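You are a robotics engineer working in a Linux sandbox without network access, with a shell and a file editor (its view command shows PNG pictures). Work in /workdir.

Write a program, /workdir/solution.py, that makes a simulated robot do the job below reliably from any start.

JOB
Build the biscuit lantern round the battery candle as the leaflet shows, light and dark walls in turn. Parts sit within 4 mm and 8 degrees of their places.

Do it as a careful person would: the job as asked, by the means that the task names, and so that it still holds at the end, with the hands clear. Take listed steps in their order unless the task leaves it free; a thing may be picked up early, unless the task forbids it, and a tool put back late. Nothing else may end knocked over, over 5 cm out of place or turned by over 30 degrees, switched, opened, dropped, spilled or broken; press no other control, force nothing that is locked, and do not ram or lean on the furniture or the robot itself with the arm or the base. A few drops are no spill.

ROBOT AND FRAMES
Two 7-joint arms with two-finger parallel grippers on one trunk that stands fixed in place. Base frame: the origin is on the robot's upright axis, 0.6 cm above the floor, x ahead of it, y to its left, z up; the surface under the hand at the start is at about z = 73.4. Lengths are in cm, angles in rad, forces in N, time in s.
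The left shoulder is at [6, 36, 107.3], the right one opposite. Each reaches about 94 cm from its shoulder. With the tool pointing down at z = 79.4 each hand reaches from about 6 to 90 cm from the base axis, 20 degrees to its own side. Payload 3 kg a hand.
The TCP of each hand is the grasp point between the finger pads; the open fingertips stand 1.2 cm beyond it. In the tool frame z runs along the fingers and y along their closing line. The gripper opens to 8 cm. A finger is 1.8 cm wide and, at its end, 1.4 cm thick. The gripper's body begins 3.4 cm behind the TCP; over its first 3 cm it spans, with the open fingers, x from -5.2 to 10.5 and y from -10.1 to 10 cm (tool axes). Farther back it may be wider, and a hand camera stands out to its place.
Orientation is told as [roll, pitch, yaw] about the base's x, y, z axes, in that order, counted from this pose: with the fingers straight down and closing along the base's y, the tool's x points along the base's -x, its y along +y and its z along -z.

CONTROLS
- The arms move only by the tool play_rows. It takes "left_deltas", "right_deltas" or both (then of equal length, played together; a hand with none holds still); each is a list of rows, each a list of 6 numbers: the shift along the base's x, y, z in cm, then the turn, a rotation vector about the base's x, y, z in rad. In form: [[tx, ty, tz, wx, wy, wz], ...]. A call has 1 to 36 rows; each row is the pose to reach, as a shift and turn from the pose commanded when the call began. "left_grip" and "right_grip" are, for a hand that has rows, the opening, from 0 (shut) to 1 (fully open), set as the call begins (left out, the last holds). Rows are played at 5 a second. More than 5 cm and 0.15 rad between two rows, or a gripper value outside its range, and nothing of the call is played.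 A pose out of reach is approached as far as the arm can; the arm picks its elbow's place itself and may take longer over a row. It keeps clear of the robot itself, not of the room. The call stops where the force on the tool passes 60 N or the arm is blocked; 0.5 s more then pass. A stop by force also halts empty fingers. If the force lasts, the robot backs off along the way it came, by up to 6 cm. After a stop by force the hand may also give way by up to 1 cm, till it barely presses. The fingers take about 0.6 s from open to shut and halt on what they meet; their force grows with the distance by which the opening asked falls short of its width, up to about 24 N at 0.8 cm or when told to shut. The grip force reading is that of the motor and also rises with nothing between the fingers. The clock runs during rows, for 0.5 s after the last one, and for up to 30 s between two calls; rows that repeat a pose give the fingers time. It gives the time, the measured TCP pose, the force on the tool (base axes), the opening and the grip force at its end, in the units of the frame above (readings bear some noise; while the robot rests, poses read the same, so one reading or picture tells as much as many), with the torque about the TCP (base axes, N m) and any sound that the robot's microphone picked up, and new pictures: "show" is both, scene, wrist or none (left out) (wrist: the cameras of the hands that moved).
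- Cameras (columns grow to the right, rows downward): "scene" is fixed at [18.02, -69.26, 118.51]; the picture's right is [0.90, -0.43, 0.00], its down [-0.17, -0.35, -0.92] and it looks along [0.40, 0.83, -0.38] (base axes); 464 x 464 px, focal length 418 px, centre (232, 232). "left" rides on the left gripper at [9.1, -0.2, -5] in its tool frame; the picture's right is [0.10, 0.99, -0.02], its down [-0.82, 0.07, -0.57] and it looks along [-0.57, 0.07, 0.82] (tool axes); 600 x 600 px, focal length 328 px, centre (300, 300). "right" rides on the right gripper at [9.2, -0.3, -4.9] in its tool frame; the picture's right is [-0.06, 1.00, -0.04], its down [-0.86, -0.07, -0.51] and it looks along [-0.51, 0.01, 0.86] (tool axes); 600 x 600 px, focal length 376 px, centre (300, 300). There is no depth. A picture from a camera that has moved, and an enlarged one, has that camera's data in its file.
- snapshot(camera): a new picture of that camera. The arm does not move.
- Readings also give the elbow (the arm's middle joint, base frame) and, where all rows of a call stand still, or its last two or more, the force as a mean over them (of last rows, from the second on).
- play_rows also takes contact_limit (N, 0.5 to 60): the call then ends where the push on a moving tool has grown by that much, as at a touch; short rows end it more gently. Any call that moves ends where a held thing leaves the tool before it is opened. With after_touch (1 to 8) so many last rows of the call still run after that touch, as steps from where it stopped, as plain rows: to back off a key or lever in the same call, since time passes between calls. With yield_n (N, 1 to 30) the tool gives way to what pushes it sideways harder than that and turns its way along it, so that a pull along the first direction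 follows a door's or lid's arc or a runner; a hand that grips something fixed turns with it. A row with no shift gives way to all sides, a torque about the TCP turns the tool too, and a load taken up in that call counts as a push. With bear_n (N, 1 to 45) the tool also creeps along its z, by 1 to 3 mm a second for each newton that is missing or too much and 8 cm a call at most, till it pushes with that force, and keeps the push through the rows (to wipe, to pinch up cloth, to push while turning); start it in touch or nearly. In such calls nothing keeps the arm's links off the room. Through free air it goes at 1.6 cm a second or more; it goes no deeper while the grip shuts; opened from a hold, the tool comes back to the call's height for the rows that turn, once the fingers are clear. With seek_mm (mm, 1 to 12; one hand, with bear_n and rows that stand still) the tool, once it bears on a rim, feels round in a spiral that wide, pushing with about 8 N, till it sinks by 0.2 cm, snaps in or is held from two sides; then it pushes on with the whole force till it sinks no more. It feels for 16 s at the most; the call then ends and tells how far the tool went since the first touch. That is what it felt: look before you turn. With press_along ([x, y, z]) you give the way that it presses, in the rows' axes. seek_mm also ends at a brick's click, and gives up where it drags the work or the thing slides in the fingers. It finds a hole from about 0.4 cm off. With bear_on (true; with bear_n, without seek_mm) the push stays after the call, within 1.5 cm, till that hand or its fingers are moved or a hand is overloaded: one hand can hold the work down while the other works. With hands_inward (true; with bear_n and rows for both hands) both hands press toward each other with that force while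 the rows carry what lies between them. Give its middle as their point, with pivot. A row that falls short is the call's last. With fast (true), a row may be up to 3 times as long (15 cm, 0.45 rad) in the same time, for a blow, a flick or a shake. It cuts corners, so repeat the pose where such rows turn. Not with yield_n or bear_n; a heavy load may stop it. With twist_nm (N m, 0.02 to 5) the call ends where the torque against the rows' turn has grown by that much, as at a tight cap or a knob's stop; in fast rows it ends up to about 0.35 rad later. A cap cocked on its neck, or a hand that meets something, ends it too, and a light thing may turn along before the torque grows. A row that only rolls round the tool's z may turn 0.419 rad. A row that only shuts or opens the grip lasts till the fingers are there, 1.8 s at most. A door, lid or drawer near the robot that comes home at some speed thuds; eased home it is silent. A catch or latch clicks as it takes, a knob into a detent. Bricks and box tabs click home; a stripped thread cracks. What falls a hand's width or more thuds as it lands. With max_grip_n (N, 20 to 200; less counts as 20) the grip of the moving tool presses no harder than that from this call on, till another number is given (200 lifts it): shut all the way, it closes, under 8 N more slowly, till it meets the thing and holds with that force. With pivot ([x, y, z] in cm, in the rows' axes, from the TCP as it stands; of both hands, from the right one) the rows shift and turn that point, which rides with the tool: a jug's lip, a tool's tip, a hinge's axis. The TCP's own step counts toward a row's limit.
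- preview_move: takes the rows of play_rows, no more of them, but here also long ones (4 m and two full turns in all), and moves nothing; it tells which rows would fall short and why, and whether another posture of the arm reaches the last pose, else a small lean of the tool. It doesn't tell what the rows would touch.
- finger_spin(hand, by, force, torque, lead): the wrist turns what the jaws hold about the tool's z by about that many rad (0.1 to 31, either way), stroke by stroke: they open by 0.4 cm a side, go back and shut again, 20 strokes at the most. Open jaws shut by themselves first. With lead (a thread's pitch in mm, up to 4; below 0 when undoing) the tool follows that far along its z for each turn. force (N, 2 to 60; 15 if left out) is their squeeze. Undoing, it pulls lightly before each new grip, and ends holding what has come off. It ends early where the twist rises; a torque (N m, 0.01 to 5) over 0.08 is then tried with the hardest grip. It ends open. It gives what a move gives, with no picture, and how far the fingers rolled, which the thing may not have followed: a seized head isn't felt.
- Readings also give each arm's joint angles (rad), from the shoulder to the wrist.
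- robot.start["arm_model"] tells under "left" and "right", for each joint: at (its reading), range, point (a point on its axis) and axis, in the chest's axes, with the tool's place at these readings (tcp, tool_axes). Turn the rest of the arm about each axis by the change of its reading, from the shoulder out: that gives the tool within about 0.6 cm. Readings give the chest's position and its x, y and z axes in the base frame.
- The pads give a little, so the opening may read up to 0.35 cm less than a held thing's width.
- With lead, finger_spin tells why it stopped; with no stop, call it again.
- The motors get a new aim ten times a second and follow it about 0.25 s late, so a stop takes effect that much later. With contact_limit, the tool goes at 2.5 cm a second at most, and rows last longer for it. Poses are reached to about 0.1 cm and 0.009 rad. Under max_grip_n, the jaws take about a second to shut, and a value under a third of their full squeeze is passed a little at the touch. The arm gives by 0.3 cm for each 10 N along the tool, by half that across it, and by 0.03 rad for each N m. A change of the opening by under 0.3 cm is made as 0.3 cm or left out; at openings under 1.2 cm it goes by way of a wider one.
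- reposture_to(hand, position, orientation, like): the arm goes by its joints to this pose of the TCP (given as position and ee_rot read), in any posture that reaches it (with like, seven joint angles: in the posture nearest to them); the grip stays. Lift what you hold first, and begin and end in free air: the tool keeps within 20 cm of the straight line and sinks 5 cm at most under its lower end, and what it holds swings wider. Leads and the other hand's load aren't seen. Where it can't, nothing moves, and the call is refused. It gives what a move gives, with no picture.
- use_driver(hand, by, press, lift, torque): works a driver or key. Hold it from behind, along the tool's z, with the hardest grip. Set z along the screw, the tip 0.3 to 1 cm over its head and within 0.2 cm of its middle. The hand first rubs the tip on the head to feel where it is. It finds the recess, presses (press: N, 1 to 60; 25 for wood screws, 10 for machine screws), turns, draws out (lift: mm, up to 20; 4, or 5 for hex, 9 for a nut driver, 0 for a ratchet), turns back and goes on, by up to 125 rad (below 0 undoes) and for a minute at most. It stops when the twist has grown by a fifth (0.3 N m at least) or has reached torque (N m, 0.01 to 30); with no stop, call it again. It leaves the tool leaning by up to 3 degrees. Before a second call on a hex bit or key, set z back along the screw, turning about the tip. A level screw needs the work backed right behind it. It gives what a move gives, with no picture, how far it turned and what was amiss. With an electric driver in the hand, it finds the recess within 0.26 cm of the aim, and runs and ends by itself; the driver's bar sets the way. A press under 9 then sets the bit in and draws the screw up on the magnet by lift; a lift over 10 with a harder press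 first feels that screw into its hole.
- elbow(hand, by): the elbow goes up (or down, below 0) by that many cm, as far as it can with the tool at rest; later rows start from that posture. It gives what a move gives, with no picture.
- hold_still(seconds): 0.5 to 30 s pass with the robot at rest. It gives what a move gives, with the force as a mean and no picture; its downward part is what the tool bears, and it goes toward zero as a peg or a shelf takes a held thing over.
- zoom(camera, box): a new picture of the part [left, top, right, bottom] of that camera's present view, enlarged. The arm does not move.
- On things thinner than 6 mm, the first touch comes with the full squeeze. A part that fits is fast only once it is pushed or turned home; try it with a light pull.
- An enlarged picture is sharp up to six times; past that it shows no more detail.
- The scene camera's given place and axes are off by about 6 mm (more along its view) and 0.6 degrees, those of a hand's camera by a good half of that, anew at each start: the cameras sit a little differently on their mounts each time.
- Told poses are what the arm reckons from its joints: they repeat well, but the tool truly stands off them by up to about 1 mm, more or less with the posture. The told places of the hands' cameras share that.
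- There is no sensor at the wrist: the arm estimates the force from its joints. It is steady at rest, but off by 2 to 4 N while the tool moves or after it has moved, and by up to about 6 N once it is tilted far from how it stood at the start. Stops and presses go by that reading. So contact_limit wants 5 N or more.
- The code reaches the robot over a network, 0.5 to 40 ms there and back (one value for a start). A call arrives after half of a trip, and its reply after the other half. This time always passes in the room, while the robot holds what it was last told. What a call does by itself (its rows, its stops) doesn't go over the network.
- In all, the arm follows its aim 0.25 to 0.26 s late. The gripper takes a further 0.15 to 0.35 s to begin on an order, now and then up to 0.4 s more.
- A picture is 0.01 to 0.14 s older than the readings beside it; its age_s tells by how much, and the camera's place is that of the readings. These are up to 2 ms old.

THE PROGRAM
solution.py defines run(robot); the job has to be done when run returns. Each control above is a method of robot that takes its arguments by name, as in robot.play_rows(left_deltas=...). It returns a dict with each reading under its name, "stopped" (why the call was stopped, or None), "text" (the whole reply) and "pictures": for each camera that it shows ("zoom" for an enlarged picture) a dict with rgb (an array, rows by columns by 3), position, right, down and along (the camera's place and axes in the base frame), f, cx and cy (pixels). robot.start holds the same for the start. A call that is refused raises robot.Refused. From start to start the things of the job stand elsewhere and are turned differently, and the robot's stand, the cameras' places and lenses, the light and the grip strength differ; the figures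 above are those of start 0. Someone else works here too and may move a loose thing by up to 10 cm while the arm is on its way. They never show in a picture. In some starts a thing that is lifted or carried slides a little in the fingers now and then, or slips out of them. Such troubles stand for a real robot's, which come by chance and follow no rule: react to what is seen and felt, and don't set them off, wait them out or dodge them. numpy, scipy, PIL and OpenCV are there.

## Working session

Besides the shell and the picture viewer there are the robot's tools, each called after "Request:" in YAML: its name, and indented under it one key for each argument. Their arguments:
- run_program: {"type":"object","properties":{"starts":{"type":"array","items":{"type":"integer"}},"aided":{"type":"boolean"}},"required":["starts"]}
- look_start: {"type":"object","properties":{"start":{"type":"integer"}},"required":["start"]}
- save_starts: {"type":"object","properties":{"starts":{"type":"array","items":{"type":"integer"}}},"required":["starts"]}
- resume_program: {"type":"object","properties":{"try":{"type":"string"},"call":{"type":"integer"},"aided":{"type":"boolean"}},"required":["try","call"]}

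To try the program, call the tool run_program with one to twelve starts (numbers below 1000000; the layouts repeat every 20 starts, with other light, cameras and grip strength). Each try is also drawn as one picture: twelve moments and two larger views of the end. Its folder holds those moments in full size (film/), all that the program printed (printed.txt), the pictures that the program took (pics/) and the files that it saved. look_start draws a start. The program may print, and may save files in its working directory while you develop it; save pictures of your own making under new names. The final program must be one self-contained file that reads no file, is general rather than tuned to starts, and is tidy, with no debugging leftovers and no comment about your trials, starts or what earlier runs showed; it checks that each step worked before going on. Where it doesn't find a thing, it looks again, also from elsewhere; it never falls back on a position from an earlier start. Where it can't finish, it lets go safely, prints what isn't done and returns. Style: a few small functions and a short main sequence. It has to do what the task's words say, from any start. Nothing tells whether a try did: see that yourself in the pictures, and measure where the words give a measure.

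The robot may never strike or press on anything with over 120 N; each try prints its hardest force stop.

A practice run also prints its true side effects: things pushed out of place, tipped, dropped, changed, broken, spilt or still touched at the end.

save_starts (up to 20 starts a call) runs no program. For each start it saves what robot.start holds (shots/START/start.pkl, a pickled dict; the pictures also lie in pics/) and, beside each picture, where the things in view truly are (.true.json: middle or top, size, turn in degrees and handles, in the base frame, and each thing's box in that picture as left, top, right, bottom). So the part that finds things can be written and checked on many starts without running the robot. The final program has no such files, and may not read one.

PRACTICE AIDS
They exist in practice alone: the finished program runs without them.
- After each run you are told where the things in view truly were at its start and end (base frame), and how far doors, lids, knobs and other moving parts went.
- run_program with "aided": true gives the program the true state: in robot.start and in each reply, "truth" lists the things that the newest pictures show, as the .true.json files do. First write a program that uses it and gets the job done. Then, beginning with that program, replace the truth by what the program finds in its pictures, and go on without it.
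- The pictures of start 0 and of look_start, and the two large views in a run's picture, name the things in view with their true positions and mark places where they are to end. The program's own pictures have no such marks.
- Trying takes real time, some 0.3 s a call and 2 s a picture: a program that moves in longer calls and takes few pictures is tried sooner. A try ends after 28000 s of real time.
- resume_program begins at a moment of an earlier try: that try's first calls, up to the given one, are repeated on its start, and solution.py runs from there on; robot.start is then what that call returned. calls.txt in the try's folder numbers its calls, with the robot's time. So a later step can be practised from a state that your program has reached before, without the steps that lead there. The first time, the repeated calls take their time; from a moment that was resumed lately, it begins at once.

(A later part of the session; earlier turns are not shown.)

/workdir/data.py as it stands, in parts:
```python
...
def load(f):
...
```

View /workdir/v/a.jpg

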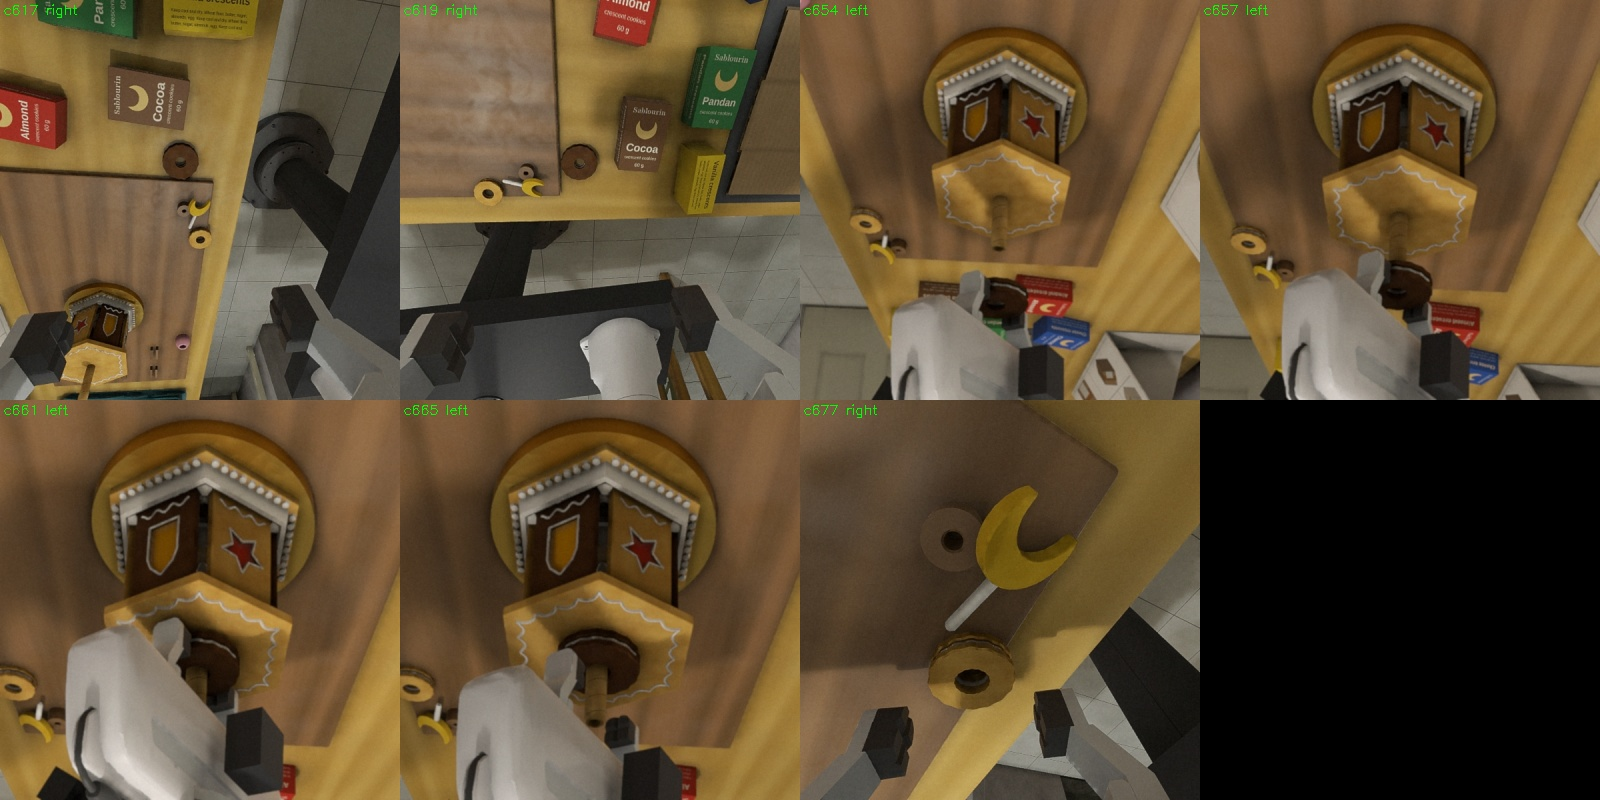

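```bash
cd /workdir && export OMP_NUM_THREADS=1 && python3 - <<'E'
import pickle,numpy as np
R=pickle.load(open('v/thin.pkl','rb'))
for r in R:
    if r[3]>.6 and r[6]<.7: print(r[0],r[1],round(r[2],3),round(r[3],3),r[4][-1],r[5],round(r[6],1))
d=pickle.load(open('runs/026_start832/log.pkl','rb'))
print([(j[0],round(j[3].get('right_grip',0)*8,3),j[4]['right_finger_gap'],j[4]['right_finger_force']) for j in d['J'] if 568<=j[0]<=586])
# force against absolute aim relative to model width
X=[(r[4][-1]-np.round((r[4][-1]-r[3]+.01)/.1)*.1-.68*r[2],r[2],r[6]) for r in R if r[3]>.6 and r[5][-1]-.68*r[2]>-.04 and r[5][-1]-.68*r[2]<.06]
X=np.array(X);A=np.c_[X[:,0],X[:,1]-1,np.ones(len(X))];c=np.linalg.lstsq(A,X[:,2],rcond=None)[0];print(c,(A@c-X[:,2]).std())
E
grep -c SQUEEZE runs/02[0-24-6]_*/log.txt | grep -v ":0"; grep -h SQUEEZE runs/02[0-24-6]_*/log.txt | head; python3 show.py 26:832 $(grep -o "survey#[0-9]* \[(3" runs/026_start832/log.txt | head -2 | tr -dc '0-9 \n' | cut -d' ' -f1 | head -1)
```

```text
020_start501 left 0.992 0.66 1.63 [0.68, 0.68, 0.68, 0.68] 0.4
021_start503 right 0.992 0.659 1.63 [0.68, 0.68, 0.68, 0.68] 0.4
021_start608 left 0.968 0.643 1.62 [0.67, 0.67, 0.67, 0.67] 0.4
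022_start714 left 0.925 0.614 1.06 [0.72, 0.72, 0.72, 0.72] 0.1
022_start719 right 0.98 0.652 1.63 [0.68, 0.68, 0.69, 0.69] 0.4
025_start800 right 0.997 0.663 1.63 [0.7, 0.7, 0.7, 0.7] 0.6
025_start812 right 0.995 0.662 1.64 [0.72, 0.72, 0.72, 0.72] 0.5
025_start815 right 0.976 0.649 1.63 [0.67, 0.67, 0.67, 0.67] 0.4
026_start832 right 0.997 0.663 1.64 [0.7, 0.7, 0.7, 0.7] 0.0
026_start832 right 0.997 0.663 1.64 [0.62, 0.62, 0.62, 0.62] 0.1
[(569, 1.678, 1.64, 0.1), (570, 0, 1.64, 0.1), (571, 0, 1.64, 0.1), (573, 0, 1.64, 0.1), (574, 0, 1.64, 0.1), (575, 0, 1.64, 0.1), (576, 0, 1.64, 0.1), (577, 0, 1.64, 0.0), (578, 0.663, 0.7, 0.1), (579, 0, 0.7, 0.0), (580, 0, 0.7, 0.1), (581, 0, 0.7, 0.0), (582, 0, 0.7, 0.0), (583, 1.15, 1.21, 0.0), (584, 0.95, 1.01, 0.0), (585, 1.157, 1.01, 0.2), (586, 1.124, 1.01, 0.0)]
[-45.82268472 -16.58310826  -0.94845487] 0.5727824520514279
```

View /workdir/v/a.jpg

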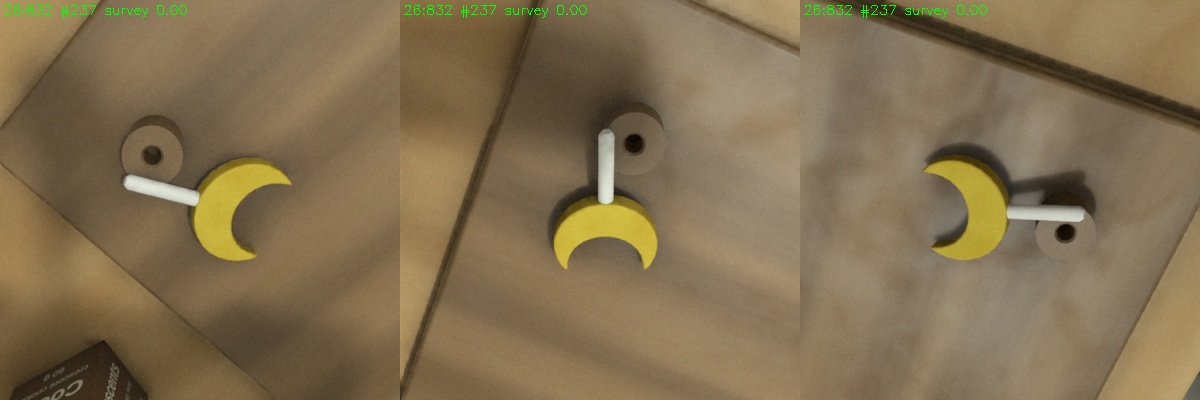

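```bash
cd /workdir && wc -l src/*.py && cat src/a_geometry.py src/b_parts.py
```

```text
  130 src/a_geometry.py
   95 src/b_parts.py
  117 src/c_vision.py
  101 src/d_find.py
  222 src/e_arm.py
   81 src/f_setup.py
  179 src/g_bench.py
  147 src/h_plan.py
  336 src/i_job.py
 1408 total
import contextlib
import copy
import functools
import itertools
from collections import Counter
from dataclasses import dataclass

import cv2
import numpy as np
from numpy.linalg import inv, norm
from scipy import ndimage, optimize
from scipy.spatial import cKDTree
from scipy.spatial.transform import Rotation

X, Y, Z = np.eye(3)
DOWN = np.diag([-1.0, 1, -1, 1])
TABLE = 73.4


class Trouble(Exception):
    """A step did not go as planned."""


# ---------------------------------------------------------------- geometry

def frame(shift=(0, 0, 0), turn=(0, 0, 0)):
    """4 x 4 pose from a shift and a rotation vector, or a stack of poses from stacks of them."""
    shift, turn = np.broadcast_arrays(np.asarray(shift, float), np.asarray(turn, float))
    pose = np.zeros(shift.shape[:-1] + (4, 4))
    pose[..., :3, :3] = Rotation.from_rotvec(turn.reshape(-1, 3).copy()).as_matrix().reshape(shift.shape + (3,))
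    pose[..., :3, 3], pose[..., 3, 3] = shift, 1
    return pose


def turn_of(pose):
    return Rotation.from_matrix(pose[..., :3, :3].reshape(-1, 3, 3)).as_rotvec().reshape(pose.shape[:-2] + (3,))


def twist_of(pose):
    return np.r_[pose[:3, 3], turn_of(pose)]


def moved(pose, points):
    return np.asarray(points) @ np.swapaxes(pose[..., :3, :3], -1, -2) + pose[..., None, :3, 3]


def raised(pose, height):
    return frame(np.multiply.outer(height, Z)) @ pose


def spun(angle, axis=Z):
    return frame(turn=np.multiply.outer(angle, axis))


def unit(vectors):
    return vectors / np.maximum(norm(vectors, axis=-1, keepdims=True), 1e-9)


def swing(a, b):
    """Shortest rotation vector that takes the direction a to b."""
    axis = np.cross(a, b)
    return unit(axis) * np.arctan2(norm(axis, axis=-1), np.sum(a * b, axis=-1))[..., None]


def circle(count):
    return np.arange(count) * 2 * np.pi / count


def lathe(profile, sides=32):
    """Vertex grid of a solid turned from an anticlockwise (radius, height) outline; a flat faces x."""
    radius, height = np.array(profile, float).T[:, :, None]
    angle = (np.arange(sides + 1) + 0.5) * 2 * np.pi / sides
    radius = radius / np.cos(np.pi / sides)
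    return np.stack([radius * np.cos(angle), radius * np.sin(angle), height + 0 * angle], axis=-1)


def box(low, high):
    low, high = np.array(low, float), np.array(high, float)
    return (lathe([(0, -1), (1, -1), (1, 1), (0, 1)], 4) + 1) / 2 * (high - low) + low


class Shape:
    """Solids as triangles, points on their edges (with the two faces' normals) and points on their faces."""

    def __init__(self, *grids, spacing=0.25):
        triangles, edges, skin = [], [], []
        for solid, grid in enumerate(grids):
            a, b = grid[:, :-1], grid[:, 1:]
            c, d = np.roll(b, -1, axis=0), np.roll(a, -1, axis=0)
            normals = unit(np.cross(c - a, d - b))
            for i, j in np.argwhere(norm(normals, axis=-1) > 0.5):
                p, q, r, s, normal = a[i, j], b[i, j], c[i, j], d[i, j], normals[i, j]
                triangles += [(p, q, r), (p, r, s)]
                for end, other in (q, normals[i - 1, j]), (s, normals[i, j - 1]):
                    edges += [(p + t * (end - p), unit(end - p), normal, other)
                              for t in self.steps(norm(end - p), spacing)]
                skin += [np.r_[(p + u * (q - p)) * (1 - v) + (s + u * (r - s)) * v, normal, solid]
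                         for v in self.steps(norm(s - p), spacing)
                         for u in self.steps(norm((q - p) * (1 - v) + (r - s) * v), spacing)]
        self.triangles, self.edges, self.skin = np.array(triangles), np.array(edges), np.array(skin)
        self.corners = np.unique(self.triangles.reshape(-1, 3).round(4), axis=0)
        self.points = np.vstack([self.corners, self.edges[:, 0], self.skin[:, :3]])
        self.middle = (self.corners.min(axis=0) + self.corners.max(axis=0)) / 2
        self.radius = norm(self.corners - self.middle, axis=1).max()

    @staticmethod
    def steps(length, spacing):
        count = int(np.ceil(length / spacing - 1e-6))
        return (np.arange(count) + 0.5) / max(count, 1)

    def outline(self, pose, eye, screens=()):
        """Edge points that show from eye, and the edges' directions there."""
        point, along, first, second = np.swapaxes(self.edges, 0, 1)
        sight = moved(inv(pose), [eye]) - point
        facing = np.sum(first * sight, axis=1) > 0, np.sum(second * sight, axis=1) > 0
        rim = facing[0] != facing[1]
        crease = (np.sum(first * second, axis=1) < 0.3) | (abs((first - second) @ pose[2, :3]) > 0.55)
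        keep = np.flatnonzero(rim | crease & facing[0])
        keep = keep[~hidden(eye, moved(pose, point[keep]), np.vstack([moved(pose, self.triangles), *screens]))]
        return point[keep], along[keep]


def hidden(eye, points, triangles):
    """Which points lie behind one of the triangles, seen from eye."""
    corners = triangles - eye
    sides = np.cross(np.roll(corners, -1, axis=1), np.roll(corners, -2, axis=1))
    volume = np.sum(sides[:, 0] * corners[:, 0], axis=1)
    real = abs(volume) > 1e-4
    u, v, w = np.float32(sides[real] / volume[real, None, None]).swapaxes(0, 1) @ np.float32(points - eye).T
    return ((u >= 0) & (v >= 0) & (w >= 0) & (u + v + w > 1.002)).any(axis=0)


# ---------------------------------------------------------------- the kit (cm, at scale 1; z = 0 is a part's foot)

FLOOR, RAIL, SLOT, WALL_HEIGHT = 1.82, 3.0, 4.8, 8.77
BOARD_MIDDLE, BOARD_HALF, BOARD_THICKNESS = np.array([-2, 0]), np.array([17.5, 31]), 1.2
PLUG, DECK, TUBE, RING_HEIGHT = 0.8, 1.4, 6.6, 1.3
CEILING = FLOOR + WALL_HEIGHT - 0.68


def disc(radius, low, high, sides=32):
    return lathe([(0, low), (radius, low), (radius, high), (0, high)], sides)


def ring(radius):
    return [lathe([(0.85, 0), (radius - 0.06, 0), (radius, 0.06), (radius, 1.24), (radius - 0.06, 1.3), (0.85, 1.3)])]


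def crescent():
    angle = np.linspace(-1, 1, 25)[:, None]
    outer = 1.98 * (np.sin(2.26 * angle) * X - np.cos(2.26 * angle) * Z) + 4.78 * Z
    inner = 1.54 * (np.sin(1.71 * angle) * X - np.cos(1.71 * angle) * Z) + 5.78 * Z
    return [np.array([outer + 0.34 * Y, outer - 0.34 * Y, inner - 0.34 * Y, inner + 0.34 * Y]), disc(0.28, 0, 2.8, 12)]


def edge_grips(*heights):
    """Grips across a flat part's edges, also askew for when it lies tilted."""
    return [(height, 1.5 - 1.8 * abs(skew), circle(2) + np.pi / 2 + skew, 2 + 6 * abs(skew))
            for skew in (0, 0.2, -0.2, 0.35, -0.35) for height in heights]


WALL = [box((-2.29, -0.3, 0), (2.29, 0.3, WALL_HEIGHT))]
SOLIDS = {
    "holders": [box((x + side - 0.3, y - 2, 0), (x + side + 0.3, y + 2, 1.4))
                for x in (-10.4, -2.6, 5.2) for y in (16.4, 25) for side in (-0.66, 0.66)]
    + [disc(1.1, 0, 1.4, 12) + [-14.5, -26.5, 0]],
    "base": [lathe([(5.135, FLOOR), (5.608, FLOOR), (5.608, RAIL), (5.305, RAIL), (5.135, 2.83)], 6),
             lathe([(3.992, FLOOR), (4.468, FLOOR), (4.468, 2.84), (4.308, RAIL), (3.992, RAIL)], 6),
             lathe([(1.915, FLOOR), (2.353, FLOOR), (2.353, 2.39), (2.04, 2.39), (1.915, 2.265)]),
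             disc(6.39, 1.19, FLOOR, 6), disc(8, 0, 1.19, 48)],
    "candle": [lathe([(0, 0), (1.8, 0), (1.8, 1.74), (1.72, 1.82), (0, 1.82)]),
               lathe([(0, 1.82), (0.22, 1.82), (0.4, 2.4), (0.28, 2.95), (0.05, 3.5), (0, 3.5)], 12)],
    "star wall": WALL,
    "arch wall": WALL,
    "roof": [disc(5.99, PLUG, DECK, 6), disc(4.3, 0, PLUG, 6),
             lathe([(0.35, DECK), (0.7, DECK), (0.7, 6.48), (0.58, TUBE), (0.43, TUBE), (0.35, 6.5)], 20)],
    "large ring": ring(2.8),
    "small ring": ring(2.1),
    "dome": [lathe([(0.83, 0), (1.66, 0), (1.77, 0.55), (1.73, 1.15), (1.48, 1.75), (1.1, 2.2), (0.83, 2.2)])],
    "crescent": crescent(),
}
# Colour of a face that looks up: log of green against white, of red against green, of green against blue.
TONES = {"base": (-0.1, 0.02, 0.02), "candle": (-0.18, 0.03, 0.05), "star wall": (-0.45, 0.28, 0.67),
         "arch wall": (-1.33, 0.43, 0.45), "roof": (-0.44, 0.25, 0.64), "large ring": (-1.37, 0.43, 0.43),
         "small ring": (-0.4, 0.25, 0.64), "dome": (-0.47, 0.35, -0.08), "crescent": (-0.29, 0.26, 1.22)}
# Grips: height on the part, how much higher the fingers may still take it, the hand's headings, how awkward it is.
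ROUND, FACES = circle(24), circle(2)
WALL_GRIPS = [(7.8, 0.4, FACES, 0), (7, 1.2, FACES, 1), (4.4, 1.6, FACES, 1.5)] + edge_grips(7.5, 6, 4.4, 2.8, 1.3)
RING_GRIPS = [(0.65, 1.3, ROUND, 0)]
GRIPS = {"candle": [(1.9, 0.6, ROUND, 0), (2.3, 0.2, ROUND, 0), (0.9, 0.4, ROUND, 0)],
         "star wall": WALL_GRIPS, "arch wall": WALL_GRIPS, "roof": [(4.6, 1.0, ROUND, 0)],
         "large ring": RING_GRIPS, "small ring": RING_GRIPS, "dome": [(0.75, 1.05, ROUND, 0)],
         "crescent": [(4.1, 0.4, FACES, 0)] + edge_grips(4.78)}
# Seats: the place on the base, the headings that count, how deep the part goes in, how far it may slide home by itself.
SEATS = {"candle": ((FLOOR + 0.08) * Z, ROUND, 0.5, 0.1),
         "star wall": (FLOOR * Z - SLOT * X, circle(3), RAIL - FLOOR, 0.1),
         "arch wall": (FLOOR * Z + SLOT * X, circle(3), RAIL - FLOOR, 0.1),
         "roof": (CEILING * Z, circle(6), 0.68, 0.1),
         "large ring": ((CEILING + DECK) * Z, ROUND, TUBE - DECK, 1.1),
         "small ring": ((CEILING + DECK + RING_HEIGHT) * Z, ROUND, TUBE - DECK - RING_HEIGHT, 1.1),
         "dome": ((CEILING + DECK + 2 * RING_HEIGHT) * Z, ROUND, TUBE - DECK - 2 * RING_HEIGHT, 1.1),
         "crescent": ((CEILING + TUBE - 2.3) * Z, circle(1), 2.3, 0.6)}
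WALLS = "star wall", "arch wall"
# The flat parts, on how many sides they can lie, and the crescent's tilt when it rests on its rim and its stem's tip.
FLAT, EDGEWISE = {"star wall": 4, "arch wall": 4, "crescent": 2}, 1.2
STEPS = ["candle"] + 3 * ["star wall"] + 3 * ["arch wall"] + ["roof", "large ring", "small ring", "dome", "crescent"]


@dataclass(eq=False)
class Thing:
    kind: str
    shape: Shape
    pose: np.ndarray

    @property
    def middle(self):
        return moved(self.pose, [self.shape.middle])[0]

    @property
    def capsized(self):
        """Whether it is the dome on its head, which one hand alone cannot right."""
        return self.kind == "dome" and self.pose[2, 2] < -0.5

    def turned_over(self):
        return Thing(self.kind, self.shape, self.pose @ frame(2 * self.shape.middle, np.pi * Y))
```

```bash
cd /workdir && cat src/c_vision.py src/d_find.py
```

```text
# ---------------------------------------------------------------- seeing

class View:
    """One picture with its camera's pose and white, and the triangles of the hands that screen it."""

    def __init__(self, picture, pose, white, screens):
        self.rgb = np.asarray(picture["rgb"], np.float32)
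        self.pose, self.f = pose, picture["f"]
        self.centre = np.array([picture["cx"], picture["cy"]]) - 0.5
        self.white, self.screens = white, screens

    def project(self, points):
        local = (points - self.pose[:3, 3]) @ self.pose[:3, :3]
        return local[..., :2] / np.maximum(local[..., 2:], 0.1) * self.f + self.centre

    def shows(self, pixels):
        return ((pixels > 2) & (pixels < len(self.rgb) - 3)).all(axis=-1)

    def colours(self, pixels):
        """Colours at these pixels, as shares of white."""
        grid = pixels.reshape(len(pixels), -1, 2).astype(np.float32)
        found = cv2.remap(self.rgb, grid, None, cv2.INTER_LINEAR, borderMode=cv2.BORDER_REPLICATE)
        return found.reshape(pixels.shape[:-1] + (3,)) / self.white.astype(np.float32)

    def edge_field(self, pixels, faint):
        """Strength (0 to 1) and doubled direction of the edges on this grid of pixels, as complex numbers."""
        flat = np.sqrt(self.colours(pixels))
        vivid = 2 * flat - 1.4 * flat.mean(axis=2, keepdims=True)
        slope = (cv2.Sobel(vivid, -1, 0, 1) + 1j * cv2.Sobel(vivid, -1, 1, 0)) / 4
        return -np.sum(slope ** 2, axis=2) / (np.sum(abs(slope) ** 2, axis=2) + faint ** 2)


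def edge_profiles(view, shape, pose, step, span, screens):
    """Contrast across each visible model edge, in steps (cm), and how a small motion of the part shifts that edge."""
    point, along = shape.outline(pose, view.pose[:3, 3], view.screens + list(screens))
    keep = np.flatnonzero(view.shows(view.project(moved(pose, point))))
    if len(keep) < 8:
        return np.zeros((0, 2 * span + 1)), np.zeros((0, 6))
    keep = keep[::1 + len(keep) // 500]
    point, along = moved(pose, point[keep]), along[keep] @ pose[:3, :3].T
    pixel = view.project(point)
    scale = view.f / np.mean((point - view.pose[:3, 3]) @ view.pose[:3, 2])
    tangent = unit(view.project(point + 0.01 * along) - pixel)
    normal = tangent[:, ::-1] * [1, -1]
    motions = [X, Y, Z] + [np.cross(axis, point - pose[:3, 3]) for axis in (X, Y, Z)]
    shifts = [np.sum((view.project(point + 1e-3 * m) - pixel) * normal, axis=1) / scale / 1e-3 for m in motions]

    def strip(offset):
        across = (np.arange(-span, span + 1) * step * scale + offset)[:, None, None] * normal[:, None, None]
        beside = np.linspace(-1, 1, 4)[:, None] * np.clip(0.08 * scale, 1, 4) * tangent[:, None, None]
        return view.colours(pixel[:, None, None] + across + beside).mean(axis=2)

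    half = max(0.7 * step * scale, 1.2)
    change = np.sqrt(strip(half)) - np.sqrt(strip(-half))
    return norm(2 * change - 1.4 * change.mean(axis=2, keepdims=True), axis=2), np.array(shifts).T


def nudged(pose, twist):
    """The pose shifted, and turned about its own origin, in base axes."""
    return frame(pose[:3, 3] + twist[:3], twist[3:]) @ frame(-pose[:3, 3]) @ pose


def best_twist(support, shifts, start, spread):
    """Random search for the motion that puts most edges on their support; unit is the allowed give."""
    rng = np.random.default_rng(0)
    rows, span = np.arange(len(support)), support.shape[1] // 2
    best, cover = start, np.eye(6) * spread ** 2
    for count in 3000, 700, 700, 700:
        trials = np.vstack([best, rng.multivariate_normal(best, cover, count)])
        index = np.clip(np.rint((trials - start) @ shifts.T), -span, span).astype(int) + span
        score = support[rows, index].mean(axis=1) - 0.002 * np.sum(trials ** 2, axis=1)
        elite = trials[np.argsort(-score)[:25]]
        best, cover = elite[0], np.cov(elite.T) * 0.7
    return best


def fit(shape, pose, views, give, screens=(), steps=(0.1, 0.05, 0.025, 0.012, 0.012)):
    """Pose that lays the model's edges on those in the pictures, and the share of edges that are met.

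    give: six twists (columns, or their diagonal) by which the pose may well be off."""
    give, x, quality = np.diag(give) if np.ndim(give) == 1 else give, np.zeros(6), 0.0
    for stage, step in enumerate(steps):
        span = 24 if stage == 0 else 12
        found = [edge_profiles(view, shape, nudged(pose, give @ x), step, span, screens) for view in views]
        contrast, shifts = np.vstack([f[0] for f in found]), np.vstack([f[1] for f in found]) @ give / step
        if len(contrast) == 0:
            return pose, 0.0
        support = contrast ** 2 / (contrast ** 2 + 0.05 ** 2)
        if step > 0.02:
            spread = min(1.0, span / 3 / np.sqrt(np.mean(np.sum(shifts ** 2, axis=1))))
            x = best_twist(ndimage.gaussian_filter1d(support, 0.8, axis=1), shifts, x, spread)
            continue
        offsets, rows = np.arange(-span, span + 1), np.arange(len(contrast))
        contrast = ndimage.gaussian_filter1d(contrast, 1, axis=1)
        peaks = (contrast == ndimage.maximum_filter1d(contrast, 3, axis=1)) * (abs(offsets) < span) * support
        index = np.argmax(peaks * np.exp(-(offsets / 7) ** 2), axis=1)
        wanted = offsets[index] + shifts @ x
        for _ in range(8):
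            weight = peaks[rows, index] / (1 + ((wanted - shifts @ x) / 2.5) ** 2)
            x = np.linalg.solve(shifts.T * weight @ shifts + 40 * np.eye(6), shifts.T * weight @ wanted)
        quality = np.mean(peaks[rows, index] * (abs(wanted - shifts @ x) < 7))
    return nudged(pose, give @ x), quality


def upside_down(wall, scale, views):
    """Whether the line of white icing that marks a wall's foot shows at the top of its model."""
    band = np.mgrid[-1.8:1.8:37j, 0.3:1, 1.2:2:9j].reshape(3, -1).T
    band, white = band[abs(band[:, 0]) > 0.9], np.zeros(2)
    for view in views:
        sight = unit(moved(inv(wall.pose), [view.pose[:3, 3]])[0])
        foot = band * [1, np.sign(sight[1]), 1]
        ends = np.array([foot, WALL_HEIGHT * Z + foot * [1, 1, -1]]) * scale
        blue = view.colours(view.project(moved(wall.pose, ends)))[..., 2]
        white += sight[1] ** 2 * np.ptp(np.percentile(blue, [30, 90], axis=1), axis=0)
    return white[1] > 1.3 * white[0]


def alike(kind, colours, upness=1.0):
    """How near these colours are to that of the kind, on faces that look up by so much."""
    tone = np.log(colours + 0.02) @ [[0, 1, 0], [1, -1, 1], [0, 0, -1]] + 0.75 * (1 - upness) * X
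    misses = (np.minimum(tone, 1.35) - TONES[kind]) / [0.55, 0.12, 0.14 + 0.12 * abs(TONES[kind][2])]
    return np.exp(-0.5 * np.sum(misses ** 2, axis=-1)).astype(np.float32)


def likeness(kind, shape, pose, views):
    """Share of the part's faces that show in its colour."""
    skin = shape.skin[shape.skin[:, 6] == 0]
    skin = skin[::1 + len(skin) // 300]
    points, normals = moved(pose, skin[:, :3]), skin[:, 3:6] @ pose[:3, :3].T
    met, seen = 0, 1e-9
    for view in views:
        sight, pixels = view.pose[:3, 3] - points, view.project(points)
        area = np.maximum(np.sum(normals * sight, axis=1), 0) / norm(sight, axis=1) ** 3 * view.shows(pixels)
        met, seen = met + area @ alike(kind, view.colours(pixels), normals[:, 2:]), seen + area.sum()
    return met / seen


class Survey:
    """Pictures laid over each other on level sheets above the board; things are sharp on the sheet at their height."""
    CELL = np.array([0.2, 0.2, 0.4])

    def __init__(self, views, board):
        self.views, self.board, self.sheets = views, board, {}
        self.grid = np.mgrid[-140:115, -200:200, 0:1].T[0].swapaxes(0, 1) * self.CELL

    def sheet(self, level):
        """Mean colours and mean field of edges."""
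        if level not in self.sheets:
            points = moved(self.board, self.grid + level * self.CELL * Z)
            colours, field, cover = 0, 0, 1e-12
            for view in self.views:
                pixels = view.project(points)
                weight = view.shows(pixels) / np.sum((points - view.pose[:3, 3]) ** 2, axis=2) ** 2
                field = field + weight * view.edge_field(pixels, 0.07)
                colours, cover = colours + weight[..., None] * np.sqrt(view.colours(pixels)), cover + weight
            self.sheets[level] = np.float32(colours / cover[..., None]) ** 2, np.complex64(field / cover)
        return self.sheets[level]

    def match(self, shape, rest, edges, stain):
        """How well the part's top outline and colour are met at each cell, with the part posed as rest."""
        def some(rows, count):
            return np.rint(np.random.default_rng(0).permutation(rows)[:count]).astype(int)

        point, along = shape.outline(rest, 500 * Z)
        along = along @ rest[:3, :3].T
        rim = some(np.c_[moved(rest, point) / self.CELL, np.arctan2(along[:, 1], along[:, 0]) * 8 / np.pi], 60)
        faces = some(moved(rest, shape.skin[shape.skin[:, 3:6] @ rest[2, :3] > 0.4, :3]) / self.CELL, 20)
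        outline = sum(np.roll(edges(level, way % 8), (-i, -j), (0, 1)) for i, j, level, way in rim)
        colour = sum(np.roll(stain(level), (-i, -j), (0, 1)) for i, j, level in faces)
        return outline / len(rim) * np.sqrt(colour / len(faces))

    def peaks(self, kind, shape, poses, count):
        """Scores and poses of the best matches, one for a place, with the part in any of the poses at any cell."""
        edges = functools.lru_cache(64)(lambda level, way: np.float32((self.sheet(level)[1] / 1j ** (way / 2)).real))
        stain = functools.cache(lambda level: alike(kind, self.sheet(level)[0]))
        best, which = 0, 0
        for index, pose in enumerate(poses):
            score = self.match(shape, pose, edges, stain)
            best, which = np.maximum(best, score), np.where(score > best, index, which)
        order = np.argsort(-(best * (best == ndimage.maximum_filter(best, 7))).ravel())[:count]
        return [(best[i, j], self.board @ frame(self.grid[i, j]) @ poses[which[i, j]])
                for i, j in zip(*np.unravel_index(order, best.shape))]


def rests(kind, shape, table, fallen):
    """Ways in which a part stands or leans on the board's edge, or else lies, with its middle over the origin."""
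    if kind == "base":
        ways = [(0, circle(12) / 6, [0])]
    elif kind == "roof":
        ways = [(0.2 * X, circle(24), [table, 0])] if fallen else [(0, circle(12) / 6, [table, 0])]
    elif kind in FLAT and fallen:
        edgewise = (np.pi / 2 * Y, circle(36) / 2) if kind in WALLS else (EDGEWISE * Y, circle(36))
        ways = [(np.pi / 2 * X, circle(36), [table, 0, 0.8, 1.5]), (*edgewise, [table, 0])]
        ways += [(tilt * X, circle(24), [table]) for tilt in (0, 1.3, 1.85)]
        ways += [(tilt * X, circle(24), [0]) for tilt in (0.4, 0.7, 1.0, 1.3)]
    elif kind in FLAT:
        ways = [(0, circle(24) / 2, [0])]
    elif fallen:
        ways = [(tilt * X, circle(12), [table, 0, 1.6]) for tilt in (0.3, 0.7, np.pi / 2, 1.9, 2.4)]
        ways += [(tilt * X, [0], np.arange(table, 3.5, 0.4)) for tilt in (0, np.pi)]
    else:
        ways = [(0, [0], [table, 0]), (0.3 * X, circle(4), [table]), (0.6 * X, circle(4), [table])]
    turned = [(spun(heading) @ frame(turn=tilt) @ frame(-shape.middle), ground)
              for tilt, headings, grounds in ways for ground in grounds for heading in headings]
    return [raised(pose, ground - moved(pose, shape.corners)[:, 2].min()) for pose, ground in turned]


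def level_outlines(views, middle):
    """Points, round the middle, on the outlines of whatever stands there: bent edges on which the views agree."""
    grid, found = np.mgrid[-14:14:0.2, -14:14:0.2, 0:1].T[0] + middle, []
    for height in np.arange(0.4, 11, 0.4):
        field = np.mean([view.edge_field(view.project(grid + height * Z), 0.03) for view in views], axis=0)
        lines, count = ndimage.label(abs(field) > 0.6, np.ones((3, 3)))
        length, *way = (ndimage.sum_labels(a, lines, range(count + 1)) for a in (abs(field), field.real, field.imag))
        found.append(grid[(lines > 0) & ((length - np.hypot(*way))[lines] > 8)] + height * Z)
    return np.vstack(found)
```

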